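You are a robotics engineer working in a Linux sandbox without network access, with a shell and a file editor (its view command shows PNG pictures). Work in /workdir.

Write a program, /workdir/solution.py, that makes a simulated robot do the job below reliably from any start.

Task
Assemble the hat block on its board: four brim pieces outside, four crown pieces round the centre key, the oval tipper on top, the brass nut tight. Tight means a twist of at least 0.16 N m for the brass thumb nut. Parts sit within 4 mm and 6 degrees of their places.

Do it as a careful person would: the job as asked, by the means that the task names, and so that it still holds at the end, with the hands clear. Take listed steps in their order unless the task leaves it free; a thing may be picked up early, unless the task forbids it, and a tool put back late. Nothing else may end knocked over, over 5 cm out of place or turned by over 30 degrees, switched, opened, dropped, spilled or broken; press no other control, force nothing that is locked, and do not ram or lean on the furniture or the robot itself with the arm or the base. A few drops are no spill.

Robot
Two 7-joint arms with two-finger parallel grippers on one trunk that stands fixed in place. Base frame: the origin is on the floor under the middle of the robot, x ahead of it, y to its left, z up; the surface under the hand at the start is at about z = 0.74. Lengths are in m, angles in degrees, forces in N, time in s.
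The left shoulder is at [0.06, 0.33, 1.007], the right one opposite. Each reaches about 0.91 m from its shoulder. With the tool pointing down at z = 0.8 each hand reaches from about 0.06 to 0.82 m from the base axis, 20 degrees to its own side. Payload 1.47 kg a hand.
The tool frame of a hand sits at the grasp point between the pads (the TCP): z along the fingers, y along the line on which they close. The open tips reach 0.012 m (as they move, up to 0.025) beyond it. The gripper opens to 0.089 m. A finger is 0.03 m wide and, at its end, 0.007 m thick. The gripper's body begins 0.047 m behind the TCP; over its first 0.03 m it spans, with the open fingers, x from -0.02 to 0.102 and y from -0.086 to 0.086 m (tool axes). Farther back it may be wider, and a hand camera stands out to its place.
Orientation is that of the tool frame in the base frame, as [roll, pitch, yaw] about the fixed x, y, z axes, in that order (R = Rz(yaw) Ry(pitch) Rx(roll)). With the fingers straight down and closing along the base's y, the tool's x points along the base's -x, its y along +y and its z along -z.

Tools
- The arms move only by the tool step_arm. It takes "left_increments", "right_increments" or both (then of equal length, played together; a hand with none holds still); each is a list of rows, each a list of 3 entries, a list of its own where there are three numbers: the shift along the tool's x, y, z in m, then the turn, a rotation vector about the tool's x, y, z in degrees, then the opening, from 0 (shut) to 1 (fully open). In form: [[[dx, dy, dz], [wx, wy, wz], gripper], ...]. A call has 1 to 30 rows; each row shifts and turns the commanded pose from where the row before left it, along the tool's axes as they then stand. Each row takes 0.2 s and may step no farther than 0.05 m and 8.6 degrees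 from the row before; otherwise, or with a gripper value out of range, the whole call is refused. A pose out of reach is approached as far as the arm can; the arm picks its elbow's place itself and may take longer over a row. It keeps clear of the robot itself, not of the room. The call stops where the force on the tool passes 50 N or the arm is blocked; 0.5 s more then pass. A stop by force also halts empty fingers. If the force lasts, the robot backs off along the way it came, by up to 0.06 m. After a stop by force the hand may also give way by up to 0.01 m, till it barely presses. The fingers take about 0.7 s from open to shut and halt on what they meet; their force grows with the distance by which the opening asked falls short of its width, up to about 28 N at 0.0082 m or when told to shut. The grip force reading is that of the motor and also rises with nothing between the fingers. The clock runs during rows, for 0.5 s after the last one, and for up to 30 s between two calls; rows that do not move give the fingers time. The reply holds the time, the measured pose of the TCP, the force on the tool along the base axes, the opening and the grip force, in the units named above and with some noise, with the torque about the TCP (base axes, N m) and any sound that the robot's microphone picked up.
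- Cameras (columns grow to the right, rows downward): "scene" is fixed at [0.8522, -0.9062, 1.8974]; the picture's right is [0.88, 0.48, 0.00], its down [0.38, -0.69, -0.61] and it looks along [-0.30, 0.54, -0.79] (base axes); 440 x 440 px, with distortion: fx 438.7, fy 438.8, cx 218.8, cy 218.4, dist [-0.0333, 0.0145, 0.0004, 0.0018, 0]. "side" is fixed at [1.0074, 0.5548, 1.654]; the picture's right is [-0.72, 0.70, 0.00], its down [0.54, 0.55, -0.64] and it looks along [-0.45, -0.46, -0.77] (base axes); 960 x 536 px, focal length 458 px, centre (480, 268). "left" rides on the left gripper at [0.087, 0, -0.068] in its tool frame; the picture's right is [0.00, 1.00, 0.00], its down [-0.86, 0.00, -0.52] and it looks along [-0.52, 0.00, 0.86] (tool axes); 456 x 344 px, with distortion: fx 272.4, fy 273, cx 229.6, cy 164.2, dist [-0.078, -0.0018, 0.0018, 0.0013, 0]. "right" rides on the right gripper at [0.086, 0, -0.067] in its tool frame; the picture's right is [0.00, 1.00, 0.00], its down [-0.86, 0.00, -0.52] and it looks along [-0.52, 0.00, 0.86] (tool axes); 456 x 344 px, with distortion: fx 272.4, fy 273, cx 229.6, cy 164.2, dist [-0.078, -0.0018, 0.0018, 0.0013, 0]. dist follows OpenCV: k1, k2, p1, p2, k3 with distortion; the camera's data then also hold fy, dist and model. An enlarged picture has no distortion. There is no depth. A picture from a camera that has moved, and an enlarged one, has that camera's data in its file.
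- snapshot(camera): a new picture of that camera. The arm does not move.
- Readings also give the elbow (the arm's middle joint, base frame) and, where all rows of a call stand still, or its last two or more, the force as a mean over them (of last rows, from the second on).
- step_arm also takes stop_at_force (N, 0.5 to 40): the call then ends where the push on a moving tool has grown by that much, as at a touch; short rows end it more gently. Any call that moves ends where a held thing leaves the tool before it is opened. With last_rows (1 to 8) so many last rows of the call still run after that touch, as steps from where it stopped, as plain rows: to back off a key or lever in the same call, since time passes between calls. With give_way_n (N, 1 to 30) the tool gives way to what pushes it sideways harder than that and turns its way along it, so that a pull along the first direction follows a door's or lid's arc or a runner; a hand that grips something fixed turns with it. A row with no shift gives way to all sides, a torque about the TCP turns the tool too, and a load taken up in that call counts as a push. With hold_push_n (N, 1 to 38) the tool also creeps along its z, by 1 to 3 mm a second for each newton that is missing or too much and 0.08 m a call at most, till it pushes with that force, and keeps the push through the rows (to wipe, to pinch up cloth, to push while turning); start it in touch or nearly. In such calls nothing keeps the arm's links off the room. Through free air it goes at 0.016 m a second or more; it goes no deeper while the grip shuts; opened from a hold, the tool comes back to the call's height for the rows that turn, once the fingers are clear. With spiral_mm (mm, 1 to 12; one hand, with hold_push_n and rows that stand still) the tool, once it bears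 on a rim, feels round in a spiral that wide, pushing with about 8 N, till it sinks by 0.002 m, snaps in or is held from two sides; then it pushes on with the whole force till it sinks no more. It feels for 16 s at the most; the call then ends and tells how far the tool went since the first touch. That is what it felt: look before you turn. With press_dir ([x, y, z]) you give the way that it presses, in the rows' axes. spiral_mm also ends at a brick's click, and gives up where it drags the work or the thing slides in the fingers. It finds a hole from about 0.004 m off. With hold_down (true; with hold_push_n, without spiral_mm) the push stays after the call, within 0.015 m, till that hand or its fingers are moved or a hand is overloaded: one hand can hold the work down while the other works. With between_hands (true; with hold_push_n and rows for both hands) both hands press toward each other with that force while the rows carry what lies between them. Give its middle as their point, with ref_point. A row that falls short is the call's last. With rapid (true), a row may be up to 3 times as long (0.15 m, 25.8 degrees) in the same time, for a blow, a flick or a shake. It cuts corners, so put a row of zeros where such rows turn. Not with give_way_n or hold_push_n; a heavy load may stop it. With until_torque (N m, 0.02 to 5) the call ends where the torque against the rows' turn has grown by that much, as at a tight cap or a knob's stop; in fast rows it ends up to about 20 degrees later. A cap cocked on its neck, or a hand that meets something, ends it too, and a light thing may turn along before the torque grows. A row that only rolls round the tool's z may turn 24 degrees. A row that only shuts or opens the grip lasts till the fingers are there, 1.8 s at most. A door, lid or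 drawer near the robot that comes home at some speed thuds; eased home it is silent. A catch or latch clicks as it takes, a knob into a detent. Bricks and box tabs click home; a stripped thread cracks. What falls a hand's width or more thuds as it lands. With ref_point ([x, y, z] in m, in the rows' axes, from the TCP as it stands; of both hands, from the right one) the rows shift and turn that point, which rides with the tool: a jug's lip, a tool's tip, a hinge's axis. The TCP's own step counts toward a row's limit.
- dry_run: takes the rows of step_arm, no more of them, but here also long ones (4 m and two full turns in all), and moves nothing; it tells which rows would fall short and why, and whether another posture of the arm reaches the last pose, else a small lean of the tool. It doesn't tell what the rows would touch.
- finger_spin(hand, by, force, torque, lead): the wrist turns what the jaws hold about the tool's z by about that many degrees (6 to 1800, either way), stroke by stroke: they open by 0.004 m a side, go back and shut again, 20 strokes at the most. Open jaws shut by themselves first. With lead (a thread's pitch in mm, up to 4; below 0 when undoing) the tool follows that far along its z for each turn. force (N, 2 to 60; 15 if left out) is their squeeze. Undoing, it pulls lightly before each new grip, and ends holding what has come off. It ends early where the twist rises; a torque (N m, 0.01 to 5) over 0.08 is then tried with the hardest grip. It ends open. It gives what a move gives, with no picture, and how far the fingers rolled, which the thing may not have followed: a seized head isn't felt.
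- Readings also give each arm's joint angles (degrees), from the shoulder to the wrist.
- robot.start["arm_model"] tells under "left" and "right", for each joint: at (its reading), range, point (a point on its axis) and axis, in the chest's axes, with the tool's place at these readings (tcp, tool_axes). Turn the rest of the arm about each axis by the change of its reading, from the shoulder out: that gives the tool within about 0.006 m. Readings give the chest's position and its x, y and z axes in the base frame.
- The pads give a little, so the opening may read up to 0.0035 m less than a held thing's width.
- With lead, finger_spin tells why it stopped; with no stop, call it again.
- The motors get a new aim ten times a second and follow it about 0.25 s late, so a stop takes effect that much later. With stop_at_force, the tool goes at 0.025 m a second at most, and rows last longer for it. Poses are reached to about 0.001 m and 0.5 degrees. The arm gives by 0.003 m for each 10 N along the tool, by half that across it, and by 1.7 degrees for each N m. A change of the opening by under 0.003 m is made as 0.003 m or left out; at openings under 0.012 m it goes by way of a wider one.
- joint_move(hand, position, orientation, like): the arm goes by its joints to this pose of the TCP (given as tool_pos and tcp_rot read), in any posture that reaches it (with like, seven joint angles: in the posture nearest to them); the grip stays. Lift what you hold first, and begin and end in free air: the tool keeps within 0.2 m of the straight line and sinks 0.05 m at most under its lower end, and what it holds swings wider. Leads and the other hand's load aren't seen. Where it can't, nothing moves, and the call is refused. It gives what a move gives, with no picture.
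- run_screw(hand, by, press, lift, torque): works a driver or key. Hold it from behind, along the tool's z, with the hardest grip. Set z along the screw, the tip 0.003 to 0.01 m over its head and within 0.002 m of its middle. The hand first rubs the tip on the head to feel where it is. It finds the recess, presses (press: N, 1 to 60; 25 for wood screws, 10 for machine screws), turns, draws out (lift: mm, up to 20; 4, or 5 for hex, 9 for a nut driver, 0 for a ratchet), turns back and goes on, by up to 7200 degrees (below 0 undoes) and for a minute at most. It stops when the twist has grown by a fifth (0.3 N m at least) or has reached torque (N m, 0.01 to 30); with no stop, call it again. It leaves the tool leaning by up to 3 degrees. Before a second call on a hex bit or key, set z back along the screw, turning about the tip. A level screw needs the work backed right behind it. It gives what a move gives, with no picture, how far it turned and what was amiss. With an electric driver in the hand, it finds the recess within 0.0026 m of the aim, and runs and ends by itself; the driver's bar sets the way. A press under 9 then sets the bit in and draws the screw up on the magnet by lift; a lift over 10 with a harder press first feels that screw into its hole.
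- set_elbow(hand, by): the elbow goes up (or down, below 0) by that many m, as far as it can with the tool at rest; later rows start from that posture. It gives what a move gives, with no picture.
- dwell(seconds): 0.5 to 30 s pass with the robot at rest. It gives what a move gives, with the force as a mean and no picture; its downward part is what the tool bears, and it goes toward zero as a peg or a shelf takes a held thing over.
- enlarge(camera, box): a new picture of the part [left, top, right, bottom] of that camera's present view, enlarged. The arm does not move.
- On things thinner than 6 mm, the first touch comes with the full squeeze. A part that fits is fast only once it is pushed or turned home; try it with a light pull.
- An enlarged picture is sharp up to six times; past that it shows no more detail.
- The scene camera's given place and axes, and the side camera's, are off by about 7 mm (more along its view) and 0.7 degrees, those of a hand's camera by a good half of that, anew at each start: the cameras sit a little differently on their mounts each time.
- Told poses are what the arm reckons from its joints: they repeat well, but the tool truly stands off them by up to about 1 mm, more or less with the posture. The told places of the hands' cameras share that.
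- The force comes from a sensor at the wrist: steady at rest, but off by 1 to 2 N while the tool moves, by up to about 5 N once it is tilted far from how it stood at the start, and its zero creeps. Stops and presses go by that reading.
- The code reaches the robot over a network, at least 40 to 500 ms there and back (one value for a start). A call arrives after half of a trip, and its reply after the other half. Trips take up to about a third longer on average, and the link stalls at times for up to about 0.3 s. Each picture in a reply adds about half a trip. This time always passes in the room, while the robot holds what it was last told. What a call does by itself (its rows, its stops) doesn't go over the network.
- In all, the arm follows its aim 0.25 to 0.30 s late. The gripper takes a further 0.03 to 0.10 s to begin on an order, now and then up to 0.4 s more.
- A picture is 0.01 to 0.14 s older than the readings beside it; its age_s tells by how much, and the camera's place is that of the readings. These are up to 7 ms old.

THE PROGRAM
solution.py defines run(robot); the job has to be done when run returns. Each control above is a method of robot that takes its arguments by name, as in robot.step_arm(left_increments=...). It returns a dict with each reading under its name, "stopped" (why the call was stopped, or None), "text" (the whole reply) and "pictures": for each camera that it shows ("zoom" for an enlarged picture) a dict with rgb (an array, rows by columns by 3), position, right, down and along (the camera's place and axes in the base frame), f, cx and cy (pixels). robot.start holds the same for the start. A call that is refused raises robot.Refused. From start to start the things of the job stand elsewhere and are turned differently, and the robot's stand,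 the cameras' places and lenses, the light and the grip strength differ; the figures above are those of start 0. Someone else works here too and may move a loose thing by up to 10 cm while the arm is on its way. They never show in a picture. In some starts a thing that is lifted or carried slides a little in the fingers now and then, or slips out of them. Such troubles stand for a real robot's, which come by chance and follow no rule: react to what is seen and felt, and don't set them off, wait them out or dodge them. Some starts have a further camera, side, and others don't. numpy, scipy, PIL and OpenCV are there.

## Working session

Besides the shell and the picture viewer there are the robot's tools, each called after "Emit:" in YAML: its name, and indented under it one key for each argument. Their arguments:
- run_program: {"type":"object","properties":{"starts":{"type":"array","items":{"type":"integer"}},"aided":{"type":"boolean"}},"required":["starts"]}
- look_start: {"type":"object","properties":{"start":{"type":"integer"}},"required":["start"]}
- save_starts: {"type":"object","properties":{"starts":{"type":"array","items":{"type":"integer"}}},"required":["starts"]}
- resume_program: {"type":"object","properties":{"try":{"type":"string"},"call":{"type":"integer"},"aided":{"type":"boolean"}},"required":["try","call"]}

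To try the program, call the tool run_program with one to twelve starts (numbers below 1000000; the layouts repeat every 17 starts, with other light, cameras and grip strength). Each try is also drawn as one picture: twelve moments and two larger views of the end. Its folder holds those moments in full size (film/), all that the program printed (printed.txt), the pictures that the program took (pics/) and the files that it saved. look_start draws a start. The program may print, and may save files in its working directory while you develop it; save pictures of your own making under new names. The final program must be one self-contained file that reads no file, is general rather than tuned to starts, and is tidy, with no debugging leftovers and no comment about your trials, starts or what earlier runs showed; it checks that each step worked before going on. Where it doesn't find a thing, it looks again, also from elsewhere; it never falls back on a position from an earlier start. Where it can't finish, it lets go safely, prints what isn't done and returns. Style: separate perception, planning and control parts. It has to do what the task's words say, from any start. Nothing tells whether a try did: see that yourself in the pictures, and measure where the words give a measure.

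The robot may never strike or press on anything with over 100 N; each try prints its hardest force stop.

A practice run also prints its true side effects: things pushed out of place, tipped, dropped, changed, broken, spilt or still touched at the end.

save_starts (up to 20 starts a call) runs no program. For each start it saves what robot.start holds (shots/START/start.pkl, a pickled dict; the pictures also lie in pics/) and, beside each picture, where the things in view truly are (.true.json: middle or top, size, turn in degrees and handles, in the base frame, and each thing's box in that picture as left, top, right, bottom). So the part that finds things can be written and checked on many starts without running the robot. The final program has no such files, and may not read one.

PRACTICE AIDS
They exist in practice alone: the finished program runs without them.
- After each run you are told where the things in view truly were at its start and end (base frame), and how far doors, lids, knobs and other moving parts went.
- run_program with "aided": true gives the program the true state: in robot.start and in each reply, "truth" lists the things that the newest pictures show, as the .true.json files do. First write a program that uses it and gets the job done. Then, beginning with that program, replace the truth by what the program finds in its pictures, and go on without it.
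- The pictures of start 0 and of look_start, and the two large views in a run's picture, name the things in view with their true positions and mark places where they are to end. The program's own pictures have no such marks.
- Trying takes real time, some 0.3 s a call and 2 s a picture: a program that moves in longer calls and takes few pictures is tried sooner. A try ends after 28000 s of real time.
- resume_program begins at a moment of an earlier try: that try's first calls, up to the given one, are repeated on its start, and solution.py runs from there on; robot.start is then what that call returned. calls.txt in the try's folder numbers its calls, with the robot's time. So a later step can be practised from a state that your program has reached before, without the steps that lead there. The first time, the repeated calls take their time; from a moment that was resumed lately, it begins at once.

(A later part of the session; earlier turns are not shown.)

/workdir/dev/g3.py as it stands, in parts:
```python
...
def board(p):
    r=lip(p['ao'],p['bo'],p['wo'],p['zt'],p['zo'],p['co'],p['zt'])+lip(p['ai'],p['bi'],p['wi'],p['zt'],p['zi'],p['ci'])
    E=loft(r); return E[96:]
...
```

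Emit:
run_program:
  starts: [0]
  aided: true

```text
start 0: the program ran to its end; ended at 89 s after 53 calls; force stops 0; side effects: none; picture: runs/006_start0/film.png
truly, at the start (base frame, m): block board middle [0.48, 0.046, 0.817], turned -90.0 degrees; long brim piece middle [0.367, 0.357, 0.751], turned -91.0 degrees; long brim piece middle [0.491, 0.375, 0.751], turned 95.0 degrees; short brim piece middle [0.781, 0.25, 0.751], turned -97.0 degrees; short brim piece middle [0.753, 0.477, 0.751], turned -47.0 degrees; short crown piece middle [0.412, -0.235, 0.79], turned -83.0 degrees; short crown piece middle [0.35, -0.347, 0.79], turned 151.0 degrees; long crown piece middle [0.556, -0.203, 0.79], turned -13.0 degrees; long crown piece middle [0.631, -0.454, 0.79], turned 15.0 degrees; centre key block middle [0.332, -0.469, 0.798], turned -177.0 degrees; oval tipper middle [0.335, -0.199, 0.75], turned 90.0 degrees; brass thumb nut middle [0.43, -0.391, 0.75], turned -8.0 degrees; blocked hat middle [0.81, 0.05, 0.792], turned -90.0 degrees
truly, at the end (base frame, m): block board middle [0.48, 0.046, 0.817], turned -90.0 degrees; long brim piece middle [0.367, 0.357, 0.751], turned -91.0 degrees; long brim piece middle [0.491, 0.375, 0.751], turned 95.0 degrees; short brim piece middle [0.781, 0.25, 0.751], turned -97.0 degrees; short brim piece middle [0.753, 0.477, 0.751], turned -47.0 degrees; short crown piece middle [0.412, -0.235, 0.79], turned -83.0 degrees; short crown piece middle [0.35, -0.347, 0.79], turned 151.0 degrees; long crown piece middle [0.556, -0.203, 0.79], turned -13.0 degrees; long crown piece middle [0.631, -0.454, 0.79], turned 15.0 degrees; centre key block middle [0.332, -0.469, 0.798], turned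 -177.0 degrees; oval tipper middle [0.335, -0.199, 0.75], turned 90.0 degrees; brass thumb nut middle [0.43, -0.391, 0.75], turned -8.0 degrees
.0, 0.0, 0.0] [0.0, 0.0, 0.0] gap 0.0889 0.1 None
[28.4, -40.6, -28.2, 150.8, -19.5, 67.4, -136.4]
.
.
.
.
.
.
.
.
.
.
.
.
.
.
.
.
.
.
.
.
.
.
.
.
.
.
.
.
.
.
.
.
.
.
.
.
.
.
.
.
.
.
.
.
.
.
.
.
.
.
.
.
.
.
.
.
.
.
.
.
.
.
.
.
.
.
.
.
.
.
.
.
.
.
.
.
.
.
.
.
.
.
.
.
.
.
.
.
.
.
.
.
.
.
.
.
.
.
.
.
.
.
.
.
.
.
.
.
.
.
.
.
.
.
.
.
.
.
.
.
.
.
.
.
.
.
.
.
.
.
.
.
.
.
.
.
.
.
.
.
.
.
.
.
.
.
.
.
.
.
.
.
.
.
.
.
.
.
.
.
.
.
.
.
.
.
.
.
.
.
.
.
.
.
.
.
.
.
.
.
.
.
.
.
.
.
.
.
.
.
.
.
.
.
.
.
.
.
.
.
.
.
.
.
.
.
.
.
.
.
.
.
.
.
.
.
.
.
.
.
.
.
.
.
.
.
.
.
.
.
.
.
.
.
.
.
.
.
.
.
.
.
.
.
.
.
.
.
.
.
.
.
.
.
.
.
.
.
.
.
.
.
.
.
.
.
.
.
.
.
.
.
.
.
.
.
.
.
.
.
.
.
.
.
.
.
.
.
.
.
.
.
.
.
.
.
.
.
.
.
.
.
.
.
.
.
.
.
.
.
.
.
.
.
.
.
.
.
.
.
.
.
.
.
.
.
.
.
.
.
.
.
.
.
.
.
.
.
.
.
.
.
.
.
.
.
.
.
.
.
.
.
.
.
.
.
.
.
.
.
.
.
.
.
.
.
.
.
.
.
.
.
.
.
.
.
.
.
.
.
.
.
.
.
.
.
.
.
.
.
.
.
.
.
.
.
.
.
.
.
.
.
.
.
.
.
.
.
.
.
.
.
.
.
.
.
.
.
.
.
.
.
.
.
.
.
.
.
.
.
.
.
.
.
.
.
.
.
.
.
.
.
.
.
.
.
.
.
.
.
.
.
.
.
.
.
.
.
.
.
.
.
.
.
.
.
.
.
.
.
.
.
.
.
.
.
.
.
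.
.
.
.
.
.
.
.
.
.
.
.
.
.
.
.
.
.
.
.
.
.
.
.
.
.
.
.
.
.
.
.
.
.
.
.
.
.
.
.
.
.
.
.
.
.
.
.
.
.
.
.
.
.
.
.
.
.
.
.
.
.
.
.
.
.
.
.
.
.
.
.
.
.
.
.
.
.
.
.
.
.
.
.
.
.
.
.
.
.
.
.
.
.
.
.
.
.
.
.
.
.
.
.
.
.
.
.
.
.
.
.
.
.
.
.
.
.
.
.
.
.
.
.
.
.
.
.
.
.
.
.
.
.
.
.
.
.
.
.
.
.
.
.
.
.
.
.
.
.
.
.
.
.
.
.
.
.
.
.
.
.
.
.
.
.
.
.
.
.
.
.
.
.
.
.
.
.
.
.
.
.
.
.
.
.
.
.
.
.
.
.
.
.
.
.
.
.
.
.
.
.
.
.
.
.
.
.
.
.
.
.
.
.
.
.
.
.
.
.
.
.
.
.
.
.
.
.
.
.
.
.
.
.
.
.
.
.
.
.
.
.
.
.
.
.
.
.
.
.
.
.
.
.
.
.
.
.
.
.
.
.
.
.
.
.
.
.
.
.
.
.
.
.
.
.
.
.
.
.
.
.
.
.
.
.
.
.
.
.
.
.
.
.
.
.
.
.
.
.
.
.
.
.
.
.
.
.
.
.
.
.
.
.
.
.
.
.
.
.
.
.
.
.
.
.
.
.
.
.
.
.
.
.
.
.
.
.
.
.
.
.
.
.
.
.
.
.
.
.
.
.
.
.
.
.
.
.
.
.
.
.
.
.
.
.
.
.
.
.
.
.
.
.
.
.
.
.
.
.
.
.
.
.
.
.
.
.
.
.
.
.
.
.
.
.
.
.
.
.
.
.
.
.
.
.
.
.
.
.
.
.
.
.
.
.
.
.
.
.
.
.
.
.
.
.
.
.
.
.
.
.
.
.
.
.
.
.
.
.
.
.
.
.
.
.
.
.
.
.
.
.
.
.
.
.
.
.
.
.
.
.
.
.
.
.
.
.
.
.
.
.
.
.
.
.
.
.
.
.
.
.
.
.
.
.
.
.
.
.
.
.
.
.
.
.
.
.
.
.
.
.
.
.
.
.
.
.
.
.
.
.
.
.
.
.
.
.
.
.
.
.
.
.
.
.
.
.
.
.
.
.
.
.
.
.
.
.
.
.
.
.
.
.
.
.
.
.
.
.
.
.
.
.
.
.
.
.
.
.
.
.
.
.
.
.
.
.
.
.
.
.
.
.
.
.
.
.
.
.
.
.
.
.
.
.
.
.
.
.
.
.
.
.
.
.
.
.
.
.
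.
.
.
.
.
.
.
.
.
.
.
.
.
.
.
.
.
.
.
.
.
.
.
.
.
.
.
.
.
.
.
.
.
.
.
.
.
.
.
.
.
.
.
.
.
.
.
.
.
.
.
.
.
.
.
.
.
.
.
.
.
.
.
.
.
.
.
.
.
.
.
.
.
.
.
.
.
.
.
.
.
.
.
.
.
.
.
.
.
.
.
.
.
.
.
.
.
.
.
.
.
.
.
.
.
.
.
.
.
.
.
.
.
.
.
.
.
.
.
.
.
.
```

```bash
cd /workdir; grep -v '^\.$' runs/006_start0/printed.txt | grep -v '^right\|^chest'
```

```text
jm t 3.9 p [ 0.4  0.1 -0.1] rot [179.9, 0.2, 21.1] F [0.1, 0.2, 0.1] [-0.03, 0.0, 0.0] gap 0.0889 0.1 None
time: 3.9
left_tool_pos: [0.6204, 0.5501, 0.8499]
left_tcp_rot: [179.9, 0.2, 21.1]
left_wrist_force: [0.1, 0.2, 0.1]
left_ft_torque: [-0.03, 0.0, 0.0]
left_finger_gap: 0.0889
left_finger_force: 0.1
left_joint angles: [-39.7, 34.3, 22.8, 91.9, -15.0, 57.0, 8.9]
left_elbow: [0.2311, 0.446, 1.2219]
zero t 5.0 p [ 0.5 -0.3  0.2] rot [180.0, 0.1, 21.0] F [0.0, 0.1, 0.1] [-0.01, 0.0, 0.0] gap 0.0889 0.1 None
zero t 6.1 p [ 0.5 -0.3  0.1] rot [180.0, 0.1, 21.0] F [0.1, 0.1, 0.1] [-0.01, 0.01, 0.0] gap 0.0889 0.0 None
zero t 7.3 p [ 0.5 -0.3  0.2] rot [180.0, 0.1, 21.0] F [0.1, -0.2, 0.1] [0.02, 0.01, 0.0] gap 0.0889 0.1 None
dwell t 9.1 p [ 0.5 -0.3  0.1] rot [180.0, 0.1, 21.0] F [0.1, 0.1, 0.1] [-0.02, 0.01, 0.0] gap 0.0889 0.2 None
x.5 t 10.2 p [ 0.5 -0.3  0.2] rot [180.0, 0.1, 21.0] F [0.0, 0.0, 0.0] [-0.01, -0.01, 0.0] gap 0.0889 0.0 None
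x.5 t 11.4 p [1.2 0.4 0. ] rot [180.0, 0.1, 21.0] F [-0.1, -0.1, -0.1] [0.02, -0.02, 0.0] gap 0.0889 0.0 None
x.5 t 12.6 p [1.2 0.4 0.2] rot [180.0, 0.1, 21.0] F [0.3, -0.1, 0.0] [0.02, 0.03, 0.0] gap 0.0889 0.0 None
x.5 t 13.8 p [2.3 0.7 0. ] rot [180.0, 0.1, 21.0] F [0.1, -0.1, 0.1] [0.01, 0.01, 0.0] gap 0.0889 0.0 None
x.5 t 15.0 p [2.2 0.8 0. ] rot [180.0, 0.1, 21.0] F [0.1, -0.1, 0.0] [0.02, 0.01, 0.0] gap 0.0889 0.0 None
x.5 t 16.1 p [3.2 1.2 0.1] rot [180.0, 0.1, 21.0] F [0.0, -0.1, 0.1] [0.0, 0.0, 0.0] gap 0.0889 0.1 None
x-.5 t 17.4 p [ 1.9  0.6 -0.1] rot [180.0, 0.1, 21.0] F [0.1, -0.1, -0.1] [0.0, 0.03, 0.0] gap 0.0889 0.0 None
x-.5 t 18.5 p [ 2.1  0.7 -0.1] rot [180.0, 0.1, 21.0] F [0.3, -0.1, -0.1] [0.01, 0.05, 0.01] gap 0.0889 0.1 None
x-.5 t 19.7 p [1.3 0.  0. ] rot [180.0, 0.1, 21.0] F [-0.1, 0.0, 0.0] [-0.01, -0.01, 0.0] gap 0.0889 0.2 None
x-.5 t 20.9 p [ 1.3 -0.1  0. ] rot [180.0, 0.1, 21.0] F [0.0, 0.0, 0.2] [-0.01, 0.01, 0.0] gap 0.0889 0.0 None
y.3 t 22.0 p [ 1.3 -0.1  0. ] rot [180.0, 0.1, 21.0] F [0.0, -0.1, -0.1] [0.01, 0.0, 0.0] gap 0.0889 0.0 None
y.3 t 23.1 p [ 1.3 -0.1  0. ] rot [180.0, 0.1, 21.0] F [0.1, 0.2, -0.1] [-0.04, 0.01, 0.0] gap 0.0889 0.1 None
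y.3 t 24.2 p [ 1.3 -0.1  0. ] rot [180.0, 0.1, 21.0] F [0.1, -0.1, -0.3] [0.01, 0.03, 0.0] gap 0.0889 0.1 None
y.3 t 25.3 p [ 1.8 -0.7 -0.1] rot [180.0, 0.1, 21.0] F [0.0, 0.1, 0.0] [-0.03, 0.0, 0.0] gap 0.0889 0.0 None
w.3 t 26.5 p [ 1.8 -0.6 -0.1] rot [180.0, 0.1, 21.0] F [0.1, 0.3, 0.0] [-0.06, 0.02, 0.0] gap 0.0889 0.1 None
w.3 t 27.6 p [ 1.8 -0.6 -0.1] rot [-179.5, 0.2, 21.0] F [0.0, 0.2, -0.1] [-0.03, 0.01, 0.0] gap 0.0889 0.0 None
w.3 t 28.6 p [ 1.9 -0.7  0.2] rot [-178.9, -0.3, 21.0] F [0.2, 0.0, -0.1] [0.0, 0.04, 0.0] gap 0.0889 0.1 None
w-.3 t 29.8 p [ 1.4 -0.7 -0.2] rot [-179.3, 0.0, 21.0] F [-0.3, -0.1, -0.1] [0.01, -0.04, 0.0] gap 0.0889 0.1 None
w-.3 t 30.9 p [ 1.4 -0.7  0. ] rot [-179.8, -0.1, 21.0] F [-0.1, 0.0, -0.2] [-0.01, -0.01, 0.0] gap 0.0889 0.0 None
w-.3 t 32.0 p [ 1.4 -0.6  0. ] rot [-179.8, -0.1, 21.0] F [-0.1, 0.0, 0.0] [-0.01, -0.02, 0.0] gap 0.0889 0.1 None
z10 t 33.4 p [  0.9  -1.2 -10.9] rot [-179.8, 0.0, 21.0] F [-0.2, 0.0, -0.2] [-0.02, -0.01, 0.0] gap 0.0889 0.0 None
z10 t 34.7 p [  0.9  -1.  -20.2] rot [-179.8, 0.0, 21.0] F [0.3, 0.2, 0.0] [-0.05, 0.05, 0.0] gap 0.0889 0.1 None
z10 t 36.1 p [  1.   -0.9 -30. ] rot [-179.8, 0.0, 21.0] F [0.1, 0.1, 0.1] [-0.02, 0.01, 0.0] gap 0.0889 0.0 None
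z10 t 37.5 p [  1.3  -0.5 -40.5] rot [-179.8, 0.0, 21.0] F [-0.1, 0.2, 0.2] [-0.04, -0.01, 0.0] gap 0.0889 0.1 None
z30 t 38.8 p [  1.2  -0.8 -70.5] rot [-179.8, 0.0, 21.0] F [0.0, -0.2, -0.3] [0.01, 0.01, 0.0] gap 0.0889 0.1 None
zero t 40.0 p [  1.3  -0.5 -70.1] rot [-179.8, -0.1, 21.0] F [0.1, 0.2, -0.1] [-0.03, 0.03, 0.0] gap 0.0889 0.0 None
shut t 41.5 p [  1.3  -0.5 -70.1] rot [-179.8, -0.1, 21.0] F [0.0, -0.1, 0.0] [0.0, 0.01, 0.0] gap 0.0266 0.1 None
touch t 44.3 p [  1.5  -0.7 -84.4] rot [-179.8, 0.0, 21.0] F [0.1, 0.1, 0.4] [-0.04, 0.02, 0.0] gap 0.0266 0.1 stopped in row 9 (left hand): the force on the tool changed by as much as was asked; the commanded pose now lies on the row's line, as far along as the tool got
time: 44.3
left_tool_pos: [0.6215, 0.5493, 0.7656]
left_tcp_rot: [-179.8, 0.0, 21.0]
left_wrist_force: [0.1, 0.1, 0.4]
left_ft_torque: [-0.04, 0.02, 0.0]
left_finger_gap: 0.0266
left_finger_force: 0.1
left_joint angles: [-37.3, 41.9, 19.3, 94.2, -17.9, 46.9, 10.7]
left_elbow: [0.255, 0.457, 1.1917]
left joints allow a turn about the tool's z of: [210.0, -200.0]
stopped in row 9 (left hand): the force on the tool changed by as much as was asked; the commanded pose now lies on the row's line, as far along as the tool got
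dwell t 45.7 p [  1.5  -0.7 -84.4] rot [-179.8, -0.1, 21.0] F [-0.2, 0.0, 0.1] [-0.01, -0.02, 0.0] gap 0.0266 0.1 None
zero t 47.2 p [  1.5  -0.7 -84.4] rot [-179.8, -0.1, 21.0] F [0.2, 0.0, 0.0] [-0.01, 0.03, 0.01] gap 0.0266 0.1 None
up t 48.3 p [  0.8  -0.9 -74.8] rot [-179.8, -0.1, 21.0] F [0.1, 0.1, -0.5] [-0.02, 0.03, 0.0] gap 0.0266 0.0 None
touch t 50.0 p [  1.4  -0.6 -84.6] rot [-179.8, 0.0, 21.0] F [-0.1, 0.3, 0.1] [-0.04, 0.0, 0.0] gap 0.0266 0.0 stopped in row 4 (left hand): the force on the tool changed by as much as was asked; the commanded pose now lies on the row's line, as far along as the tool got
zero t 51.5 p [  1.4  -0.7 -84.6] rot [-179.8, -0.1, 21.0] F [0.0, 0.0, 0.0] [-0.01, 0.0, 0.0] gap 0.0266 0.0 None
up t 52.7 p [  1.2  -0.7 -75.1] rot [-179.8, 0.0, 21.0] F [-0.2, 0.1, -0.2] [-0.01, -0.02, 0.0] gap 0.0266 0.2 None
touch t 56.0 p [  1.8  -0.7 -84.5] rot [-179.8, 0.0, 21.0] F [0.3, 0.1, 0.3] [-0.03, 0.04, 0.01] gap 0.0266 0.1 stopped in row 12 (left hand): the force on the tool changed by as much as was asked; the commanded pose now lies on the row's line, as far along as the tool got
up t 57.7 p [ 1.2 -1.1 74.7] rot [-179.8, 0.0, 21.0] F [0.1, 0.1, -0.8] [-0.01, 0.02, 0.0] gap 0.0266 0.0 None
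g0 t 59.1 p [ 1.8 -0.6 75.3] rot [-179.8, -0.1, 21.0] F [0.1, -0.1, -0.1] [0.01, 0.02, 0.0] gap 0.0 22.8 None
g0.2 t 60.5 p [ 1.8 -0.6 75.3] rot [-179.8, -0.1, 21.0] F [0.2, 0.0, -0.2] [-0.01, 0.03, 0.0] gap 0.018 0.1 None
g0.5 t 62.0 p [ 1.8 -0.6 75.3] rot [-179.8, -0.1, 21.0] F [0.0, -0.1, -0.1] [0.01, 0.01, 0.0] gap 0.0446 0.0 None
g0.55 t 63.6 p [ 1.8 -0.6 75.3] rot [-179.8, -0.1, 21.0] F [-0.1, 0.1, -0.3] [-0.02, 0.0, 0.0] gap 0.049 0.1 None
g0.58 t 65.2 p [ 1.8 -0.6 75.3] rot [-179.8, -0.1, 21.0] F [-0.1, 0.1, -0.1] [-0.02, -0.01, 0.0] gap 0.0518 0.0 None
g0.6 t 66.2 p [ 1.8 -0.6 75.3] rot [-179.8, -0.1, 21.0] F [0.0, 0.0, 0.0] [0.0, 0.01, 0.0] gap 0.0518 0.1 None
g0.8 t 67.5 p [ 1.8 -0.6 75.3] rot [-179.8, -0.1, 21.0] F [0.0, -0.1, 0.0] [0.01, 0.01, 0.0] gap 0.0709 0.0 None
g1 t 68.9 p [ 1.8 -0.6 75.3] rot [-179.8, -0.1, 21.0] F [0.2, 0.0, -0.1] [0.0, 0.04, -0.01] gap 0.0889 0.0 None
jm t 72.5 p [ 0.  -0.5 -0.1] rot [179.8, 0.1, 150.0] F [0.0, 0.0, -0.1] [0.0, 0.0, 0.0] gap 0.0889 0.0 None
[-20.6, -37.0, 15.0, 151.3, 9.8, 64.8, 137.3]
jm t 79.0 p [-0.2 -0.1  0.1] rot [-179.8, 0.0, -150.2] F [0.3, -0.1, 0.1] [0.01, 0.05, 0.0] gap 0.0889 0.0 None
[28.9, -40.7, -28.7, 150.6, -19.6, 67.6, -136.1]
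turn t 85.9 p [-0.2 -0.2 -0.4] rot [180.0, 0.1, 90.1] F [0.0, -0.1, -0.3] [0.02, -0.01, 0.0] gap 0.0889 0.1 None
[-24.0, -37.3, 17.7, 151.1, 11.8, 65.4, 75.4]
turn t 88.8 p [-0.3 -0.1 -0.5] rot [-179.9, 0.1, -150.3] F [0.0, 0.0, 0.0] [0.0, 0.0, 0.0] gap 0.0889 0.1 None
[28.4, -40.6, -28.2, 150.8, -19.5, 67.4, -136.4]
```

```bash
mkdir -p /workdir/src; cd /workdir
cat > src/0_head.py <<'EOF'
"""Assembles the hat block: brim pieces, crown pieces, centre key, tipper and thumb nut.

The file has five parts: geometry (models of the things and of the gripper), perception
(finding and measuring them in pictures), planning (grips, paths and viewpoints), control
(moving the arms) and the job itself. Lengths are in metres and poses are 4x4 matrices.
"""
import itertools
from functools import lru_cache

import cv2
import numpy as np
from scipy.spatial import ConvexHull
from scipy.spatial.transform import Rotation

MM = 0.001
DEG = np.pi / 180
UP = np.array([0.0, 0.0, 1.0])
HANDS = ("left", "right")
TABLE_Z = 0.74


class Trouble(Exception):
    """A step did not work; the scene has to be looked at again before going on."""

EOF
cat > src/1_geometry.py <<'EOF'

# ======================================================================================
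# Geometry
# ======================================================================================

def unit(v):
    return v / np.maximum(np.linalg.norm(v, axis=-1, keepdims=True), 1e-12)


def wrap(angle):
    return (angle + np.pi) % (2 * np.pi) - np.pi


def make_pose(position=(0, 0, 0), turn=(0, 0, 0)):
    """The pose with this position and rotation vector."""
    pose = np.eye(4)
    pose[:3, :3] = cv2.Rodrigues(np.array(turn, float))[0]
    pose[:3, 3] = position
    return pose


def flat_pose(x, y, z, yaw):
    return make_pose((x, y, z), (0, 0, yaw))


def inverse(pose):
    result = np.eye(4)
    result[:3, :3] = pose[:3, :3].T
    result[:3, 3] = -pose[:3, :3].T @ pose[:3, 3]
    return result


def apply(pose, points):
    return np.asarray(points) @ pose[:3, :3].T + pose[:3, 3]


def shifted(pose, shift):
    return make_pose(shift) @ pose


def turned(pose, turn, pivot):
    """The pose turned by a rotation vector (base axes) about a point."""
    return make_pose(pivot, turn) @ make_pose(-np.asarray(pivot)) @ pose


def turn_between(start, end):
    """The rotation vector, in base axes, that turns one pose's axes into the other's."""
    return Rotation.from_matrix(end[:3, :3] @ start[:3, :3].T).as_rotvec()


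def pose_gap(first, second):
    """The distance and the angle between two poses."""
    return (np.linalg.norm(first[:3, 3] - second[:3, 3]),
            np.linalg.norm(turn_between(first, second)))


def yaw_of(pose):
    return np.arctan2(pose[1, 0], pose[0, 0])


def lean_of(pose):
    return np.arccos(np.clip(pose[2, 2], -1, 1))


def tool_pose(position, yaw, pitch=0.0, roll=0.0):
    """A downward tool with its camera side towards yaw; pitch swings the fingers that way."""
    return (make_pose(position, (0, 0, yaw)) @ make_pose(turn=(np.pi, 0, 0))
            @ make_pose(turn=(0, pitch, 0)) @ make_pose(turn=(roll, 0, 0)))


def oval(a, b, count=72, span=None, power=2.0):
    """Points on a (super)ellipse, all round or over a span of its parameter."""
    t = np.linspace(*span, count) if span else np.arange(count) * 2 * np.pi / count
    c, s = np.cos(t), np.sin(t)
    return np.c_[a * np.sign(c) * abs(c) ** (2 / power), b * np.sign(s) * abs(s) ** (2 / power)]


def rectangle(a, b):
    return np.array([[a, b], [-a, b], [-a, -b], [a, -b]], float)


def level(outline, z):
    """An outline given in millimetres, as points in metres at that height."""
    return np.c_[outline, np.full(len(outline), z)] * MM


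def loft(rings, below=-UP, above=UP):
    """The edges of a surface through closed rings: both ends and both neighbouring normals."""
    here = np.array(rings)
    ahead = np.roll(here, -1, axis=1)
    sides = unit(np.cross(ahead[1:] - here[:-1], here[1:] - ahead[:-1]))
    size = (1,) + here.shape[1:]
    faces = np.concatenate([np.broadcast_to(below, size), sides, np.broadcast_to(above, size)])
    round_edges = np.stack([here, ahead, faces[:-1], faces[1:]], axis=2)
    up_edges = np.stack([here[:-1], here[1:], sides, np.roll(sides, 1, axis=1)], axis=2)
    return np.r_[round_edges.reshape(-1, 4, 3), up_edges.reshape(-1, 4, 3)]


class Solid:
    """A union of convex hulls, for clearances and lines of sight."""

    def __init__(self, clouds, spacing=4 * MM):
        hulls = [ConvexHull(np.reshape(cloud, (-1, 3))) for cloud in clouds]
        self.planes = [np.unique(hull.equations.round(6), axis=0) for hull in hulls]
        self.corners = [hull.points[hull.vertices] for hull in hulls]
        self.vertices = np.concatenate(self.corners)
        self.low, self.high = self.vertices.min(axis=0), self.vertices.max(axis=0)
        self.middle = (self.low + self.high) / 2
        self.radius = np.linalg.norm(self.vertices - self.middle, axis=1).max()
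        self.skin = self._skin(hulls, spacing)

    @staticmethod
    def _skin(hulls, spacing):
        points = [hull.points[hull.vertices] for hull in hulls]
        for triangle in (t for hull in hulls for t in hull.points[hull.simplices]):
            count = int(np.ptp(triangle, axis=0).max() / spacing * 1.5) + 1
            i, j = np.triu_indices(count + 1)
            points.append(np.c_[i, j - i, count - j] @ triangle / count)
        points = np.concatenate(points)
        return points[np.unique(np.round(points / spacing), axis=0, return_index=True)[1]]

    def distance(self, points):
        """How far the points are outside at least; negative inside."""
        return np.min([(points @ p[:, :3].T + p[:, 3]).max(axis=1) for p in self.planes], axis=0)

    def hides(self, points, eye, grow):
        """Which points the solid, grown by a margin, hides from the eye."""
        hidden = np.zeros(len(points), bool)
        rays = points - eye
        miss = np.linalg.norm(np.cross(unit(rays), self.middle - eye), axis=1)
        near = np.flatnonzero(miss < self.radius + max(grow, 0))
        for planes in self.planes if len(near) else ():
            speed = rays[near] @ planes[:, :3].T
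            speed[speed == 0] = 1e-12
            crossing = (grow - planes[:, :3] @ eye - planes[:, 3]) / speed
            enters = np.where(speed < 0, crossing, 0).max(axis=1)
            leaves = np.where(speed > 0, crossing, 1).min(axis=1)
            hidden[near] |= np.maximum(enters, 0) < np.minimum(leaves, 1)
        return hidden


class Shape(Solid):
    """A kind of thing. Its frame is at the middle of its underside, turned as on the board."""

    def __init__(self, name, colour, edges, clouds, seat=(0, 0, 0), crease=35 * DEG):
        super().__init__(clouds)
        self.name, self.colour, self.edges = name, colour, edges
        self.creased = (edges[:, 2] * edges[:, 3]).sum(axis=1) < np.cos(crease)
        along = edges[:, 1] - edges[:, 0]
        self.seat = np.array(seat) * MM
        self.lengths = np.linalg.norm(along, axis=1)
        self.height = self.high[2]


FLOOR, LIP_TOP, SPINDLE_TOP = 20.3, 27.3, 154.0
CROWN_PROFILE = ((0, 1.0), (25, 0.998), (50, 0.99), (70, 0.961), (84, 0.901), (94, 0.802), (100, 0.66))
BRIM_INNER, BRIM_WIDTH = np.array([102.6, 86.6]), 49.9


def board_shape():
    def lip(a, b, width):
        profile = ((width, FLOOR), (width, LIP_TOP - 1), (width - 1, LIP_TOP), (1, LIP_TOP),
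                   (0, LIP_TOP - 1), (0, FLOOR))
        rings = [level(oval(a + out, b + out, 96), z) for out, z in profile]
        return loft(rings, below=UP)[:96 * len(rings)]

    def rod(*profile):
        return [level(oval(radius, radius, 24), z) for radius, z in profile]

    spindle = rod((4, FLOOR + 8), (4, SPINDLE_TOP - 1), (3, SPINDLE_TOP))
    edges = np.r_[lip(153.55, 137.55, 4.25)[96:], lip(98, 82, 3.55), loft(spindle)[24:]]
    plate = [level(oval(158.5, 142.5, 32), z) for z in (0, FLOOR)]
    return Shape("board", "dark", edges, [plate, spindle])


def brim_shape(name, span, seat):
    def rings(count):
        def band(inset, z):
            outer = oval(*(BRIM_INNER + BRIM_WIDTH - inset), count, span)
            inner = oval(*(BRIM_INNER + inset), count, span)
            return level(np.r_[outer, inner[::-1]] - seat, z)
        return np.array([band(0, 0), band(0, 20), band(3, 23)])

    count = int((span[1] - span[0]) / (14 * DEG)) + 2
    coarse = rings(count)
    clouds = [coarse[:, [i, i + 1, -1 - i, -2 - i]] for i in range(count - 1)]
    return Shape(name, "red", loft(rings(25)), clouds, (*seat, FLOOR))


def crown_shape(name, outline, seat):
    def rings(count):
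        return [level(outline(97 * s, 81 * s, count) - seat, z) for z, s in CROWN_PROFILE]
    return Shape(name, "wood", loft(rings(25)), [rings(11)], (*seat, FLOOR))


def long_crown_outline(a, b, count):
    end = np.arcsin(27.5 / b)
    return oval(a, b, count, (end, np.pi - end))


def short_crown_outline(a, b, count):
    end = np.arcsin(27 / b)
    return np.r_[oval(a, b, count // 2, (-end, end)), [[30.5, 27], [30.5, -27]]]


def key_shape():
    body = [level(rectangle(30, 27), z) for z in (0, 100)]
    tenon = [level(rectangle(14.8, 10.8), z) for z in (100, 117)]
    bore = loft([level(oval(4.6, 4.6, 24), z) for z in (117, 110)], below=UP)[:24]
    edges = np.r_[loft(body), loft(tenon, below=UP), bore]
    return Shape("centre key", "wood", edges, [body, tenon], (0, 0, FLOOR))


def tipper_shape():
    def rings(count):
        profile = ((0, 0), (0, 12.5), (1.8, 17.5), (5.8, 20.9))
        return [level(oval(62 - inset, 26 - inset, count, power=2.66), z) for inset, z in profile]
    slot = loft([level(rectangle(15.6, 11.6), z) for z in (20.9, 0)], below=UP)[:4]
    return Shape("tipper", "red", np.r_[loft(rings(72)), slot], [rings(20)], (0, 0, FLOOR + 100), 28 * DEG)


def nut_shape():
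    def rings(count):
        profile = ((18.6, 0), (18.6, 17.5), (16.4, 20.3))
        return [level(oval(radius, radius, count), z) for radius, z in profile]
    return Shape("thumb nut", "brass", loft(rings(48)), [rings(16)], (0, 0, FLOOR + 121))


def hat_shape():
    brim = [level(oval(132, 132, 20), z) for z in (0, 16)]
    crown = [level(oval(97, 97, 20), z) for z in (0, 106)]
    return Shape("hat", "purple", loft(brim), [brim, crown])


BOARD = board_shape()
LONG_BRIM = brim_shape("long brim piece", (34.02 * DEG, 145.98 * DEG), (0, 100))
SHORT_BRIM = brim_shape("short brim piece", (-33.48 * DEG, 33.48 * DEG), (120, 0))
SHORT_CROWN = crown_shape("short crown piece", short_crown_outline, (62, 0))
LONG_CROWN = crown_shape("long crown piece", long_crown_outline, (0, 51))
KEY = key_shape()
TIPPER = tipper_shape()
NUT = nut_shape()
HAT = hat_shape()
PARTS = (LONG_BRIM, LONG_BRIM, SHORT_BRIM, SHORT_BRIM, SHORT_CROWN, SHORT_CROWN,
         LONG_CROWN, LONG_CROWN, KEY, TIPPER, NUT)

FULL_GAP = 0.089
PAD_HALF_WIDTH = 0.015
CAMERA_IN_TOOL = np.array([0.087, 0.0, -0.068])
CAMERA_LEAN = 31.1 * DEG


def tip_reach(gap):
    """How far the fingertips stand beyond the TCP; they swing forward as they shut."""
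    return np.sqrt(0.055 ** 2 - (gap / 2 - 0.009) ** 2) - 0.03004


def gripper_solid(gap):
    return _gripper_solid(round(gap / (2 * MM)) * 2)


@lru_cache(maxsize=None)
def _gripper_solid(gap):
    def slab(*points):
        return np.array([(s * x, y, z) for x, y, z in points for s in (1, -1)]) * MM

    pad, tip = gap / 2, tip_reach(gap * MM) / MM
    bend = (73 + 0.38 * (gap - 55), -53 - 0.2 * (gap - 55))
    pivot = [(7, pad + 31, tip - 56), (7, pad + 22, tip - 66)]
    finger = slab((15.3, pad, tip), (15.3, pad + 7.5, tip), (9.5, pad + 13.5, tip - 9),
                  (15.3, pad, tip - 39), (15.3, pad + 7.5, tip - 39), *pivot)
    inner_link = slab((14.5, pad + 5, tip - 40), (14.5, pad + 16.5, tip - 42), (14.5, 18, -60), (14.5, 32, -60))
    outer_link = slab(*pivot, (7, *bend), (7, 50, -80))
    palm = np.r_[level(oval(19, 47, 16, power=4), -47), level(oval(22, 52.5, 16, power=4), -56),
                 level(oval(37, 50, 16, power=3), -150)]
    wrist = [level(oval(48, 56, 12), z) for z in (-150, -260)]
    box = [level(rectangle(13, 16) - (42, 0), z) for z in (-79, -122)]
    camera = np.r_[level(rectangle(6, 14) + (96, 0), -62), level(rectangle(19, 14) + (91, 0), -75),
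                   level(rectangle(19, 14) + (91, 0), -102)]
    stalk = slab((8, 84, -86), (8, 90, -98), (8, 30, -116), (8, 30, -132))[:, [1, 0, 2]]
    jaws = [part * (1, side, 1) for part in (finger, inner_link, outer_link) for side in (1, -1)]
    solid = Solid(jaws + [palm, wrist, box, camera, stalk], spacing=3 * MM)
    solid.skin = solid.skin[solid.skin[:, 2] > -0.125]
    return solid


class Thing:
    """A thing in the scene, at its last measured pose."""

    def __init__(self, shape, pose):
        self.shape, self.pose = shape, pose

    @property
    def middle(self):
        return apply(self.pose, self.shape.middle)

    def distance(self, points, limit=0.03):
        """The least distance of any of the points from the thing, up to a limit."""
        local = apply(inverse(self.pose), points)
        near = ((local > self.shape.low - limit) & (local < self.shape.high + limit)).all(axis=1)
        return min(limit, self.shape.distance(local[near]).min()) if near.any() else limit

    def hides(self, points, eye, grow):
        to_local = inverse(self.pose)
        return self.shape.hides(apply(to_local, points), apply(to_local, eye), grow)

EOF
cat > dev/gather.py <<'EOF'
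import pickle
SHOULDER = {"left": np.array([0.06, 0.33, 1.007]), "right": np.array([0.06, -0.33, 1.007])}
UPPER_ARM, FOREARM, WRIST_OFFSET, TOOL_LENGTH = 0.2977, 0.3512, 0.076, 0.247
def wrist_of(hand, pose):
    axis = pose[:3, 2]
    flange = pose[:3, 3] - TOOL_LENGTH * axis
    out = flange - SHOULDER[hand] - 0.2 * UP
    out = unit(out - (out @ axis) * axis)
    twist = np.arctan2(np.cross(pose[:3, 0], out) @ axis, out @ pose[:3, 0])
    return flange - WRIST_OFFSET * out, twist
def posture(hand, pose):
    wrist, twist = wrist_of(hand, pose)
    span = wrist - SHOULDER[hand]
    length = np.clip(np.linalg.norm(span), 0.14, 0.648)
    heading = np.arctan2(span[1], span[0])
    elbow = np.arccos((UPPER_ARM**2 + FOREARM**2 - length**2) / (2 * UPPER_ARM * FOREARM))
    lift = np.arccos((UPPER_ARM**2 + length**2 - FOREARM**2) / (2 * UPPER_ARM * length))
    shoulder = np.arctan2(np.hypot(*span[:2]), span[2]) - lift - 10.2 * DEG
    bend = 202.9 * DEG - elbow
    lean = np.arctan2(pose[:2, 2] @ unit(span[:2]), -pose[2, 2])
    side = 1 if hand == "left" else -1
    return np.array([-side * heading, shoulder, 0, bend, 0, np.pi - shoulder - bend + lean, side * twist]) / DEG
def view_pose(target, dist, yaw, pitch):
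    P = tool_pose((0,0,0), yaw, pitch)
    along = P[:3,:3] @ [-np.sin(CAMERA_LEAN),0,np.cos(CAMERA_LEAN)]
    P[:3,3] = np.array(target) - dist*along - P[:3,:3]@CAMERA_IN_TOOL
    return P
def run(robot):
    data=[('start',robot.start)]
    def go(h,P):
        like=posture(h,P)
        try: r=robot.joint_move(hand=h,position=P[:3,3].tolist(),orientation=Rotation.from_matrix(P[:3,:3]).as_euler('xyz',degrees=True).tolist(),like=like.tolist())
        except robot.Refused as e: print('REFUSED',h,P[:3,3].round(3),like.round(),e); return None
        print(h,P[:3,3].round(3),like.round(),r[h+'_joint angles'],r['time'],r['stopped'])
        return r
    b=[t for t in robot.start['truth'] if t['name']=='block board'][0]['centre']
    park={h:tool_pose((0.27,0.58*s,1.1),s*50*DEG) for h,s in(('left',1),('right',-1))}
    go('right',park['right'])
    for h,s,views in(('left',1,[(.36,.48,70),(.68,.52,-30),(.68,.22,30),(.42,.10,-70)]),('right',-1,[(.34,-.50,70),(.66,-.48,-30),(.66,-.13,30),(.34,-.08,-70)])):
        for x,y,psi in views:
            az=np.arctan2(y-SHOULDER[h][1],x-.06)
            r=go(h,view_pose((x,y,.74),.46,az+s*psi*DEG,CAMERA_LEAN))
            if r: data.append(('survey',h,r,robot.snapshot(camera=h)))
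        az=np.arctan2(b[1]-SHOULDER[h][1],b[0]-.06)
        for psi,pitch,d in((-150,0,.42),(0,31,.31),(120,10,.37)):
            r=go(h,view_pose((b[0],b[1],.76),d,az+s*psi*DEG,pitch*DEG))
            if r: data.append(('board',h,r,robot.snapshot(camera=h)))
        r=go(h,park[h])
    data.append(('fixed','scene',r,robot.snapshot(camera='scene')))
    if 'side' in robot.start['pictures']: data.append(('fixed','side',r,robot.snapshot(camera='side')))
    pickle.dump(data,open('data.pkl','wb'))
    print('-'*2600)
EOF
cat src/0_head.py src/1_geometry.py dev/gather.py > solution.py; time python3 -c "
from solution import *
import time
for s in set(PARTS)|{BOARD,HAT}: print(s.name,len(s.edges),len(s.skin),[len(p) for p in s.planes],s.low.round(4),s.high.round(4))
t=time.time(); g=gripper_solid(.055); print(len(g.skin),time.time()-t)
P=tool_pose((0.4596,0.051,1.0218),np.pi-.01); print(posture('left',P))
P=tool_pose((0.4784, -0.3913, 1.0596),np.pi+.01); print(posture('right',P))
"
```

```text
long brim piece 250 2900 [10, 10, 10, 10, 10, 10, 10, 10] [-0.1264 -0.0515  0.    ] [0.1264 0.0365 0.023 ]
hat 60 15158 [22, 22] [-0.132 -0.132  0.   ] [0.132 0.132 0.106]
thumb nut 240 318 [34] [-0.0186 -0.0186  0.    ] [0.0186 0.0186 0.0203]
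long crown piece 325 3354 [123] [-0.0912 -0.0235  0.    ] [0.0912 0.03   0.1   ]
centre key 48 2097 [6, 6] [-0.03  -0.027  0.   ] [0.03  0.027 0.117]
short brim piece 250 1678 [10, 10, 8, 10, 10] [-0.0344 -0.0753  0.    ] [0.0315 0.0753 0.023 ]
tipper 508 1050 [102] [-0.062 -0.026  0.   ] [0.062  0.026  0.0209]
board 1152 10373 [34, 50] [-0.1585 -0.1425  0.    ] [0.1585 0.1425 0.154 ]
short crown piece 182 1868 [53] [-0.0315 -0.027   0.    ] [0.035 0.027 0.1  ]
7713 0.1049046516418457
[  34.92267587    1.70304942    0.          105.81515595    0.
   72.48179463 -145.65028193]
[ -8.33513303 -11.03299952   0.         113.41789366   0.
  77.61510585 171.09190917]
real	0m0.886s
user	0m0.927s
sys	0m0.068s
```

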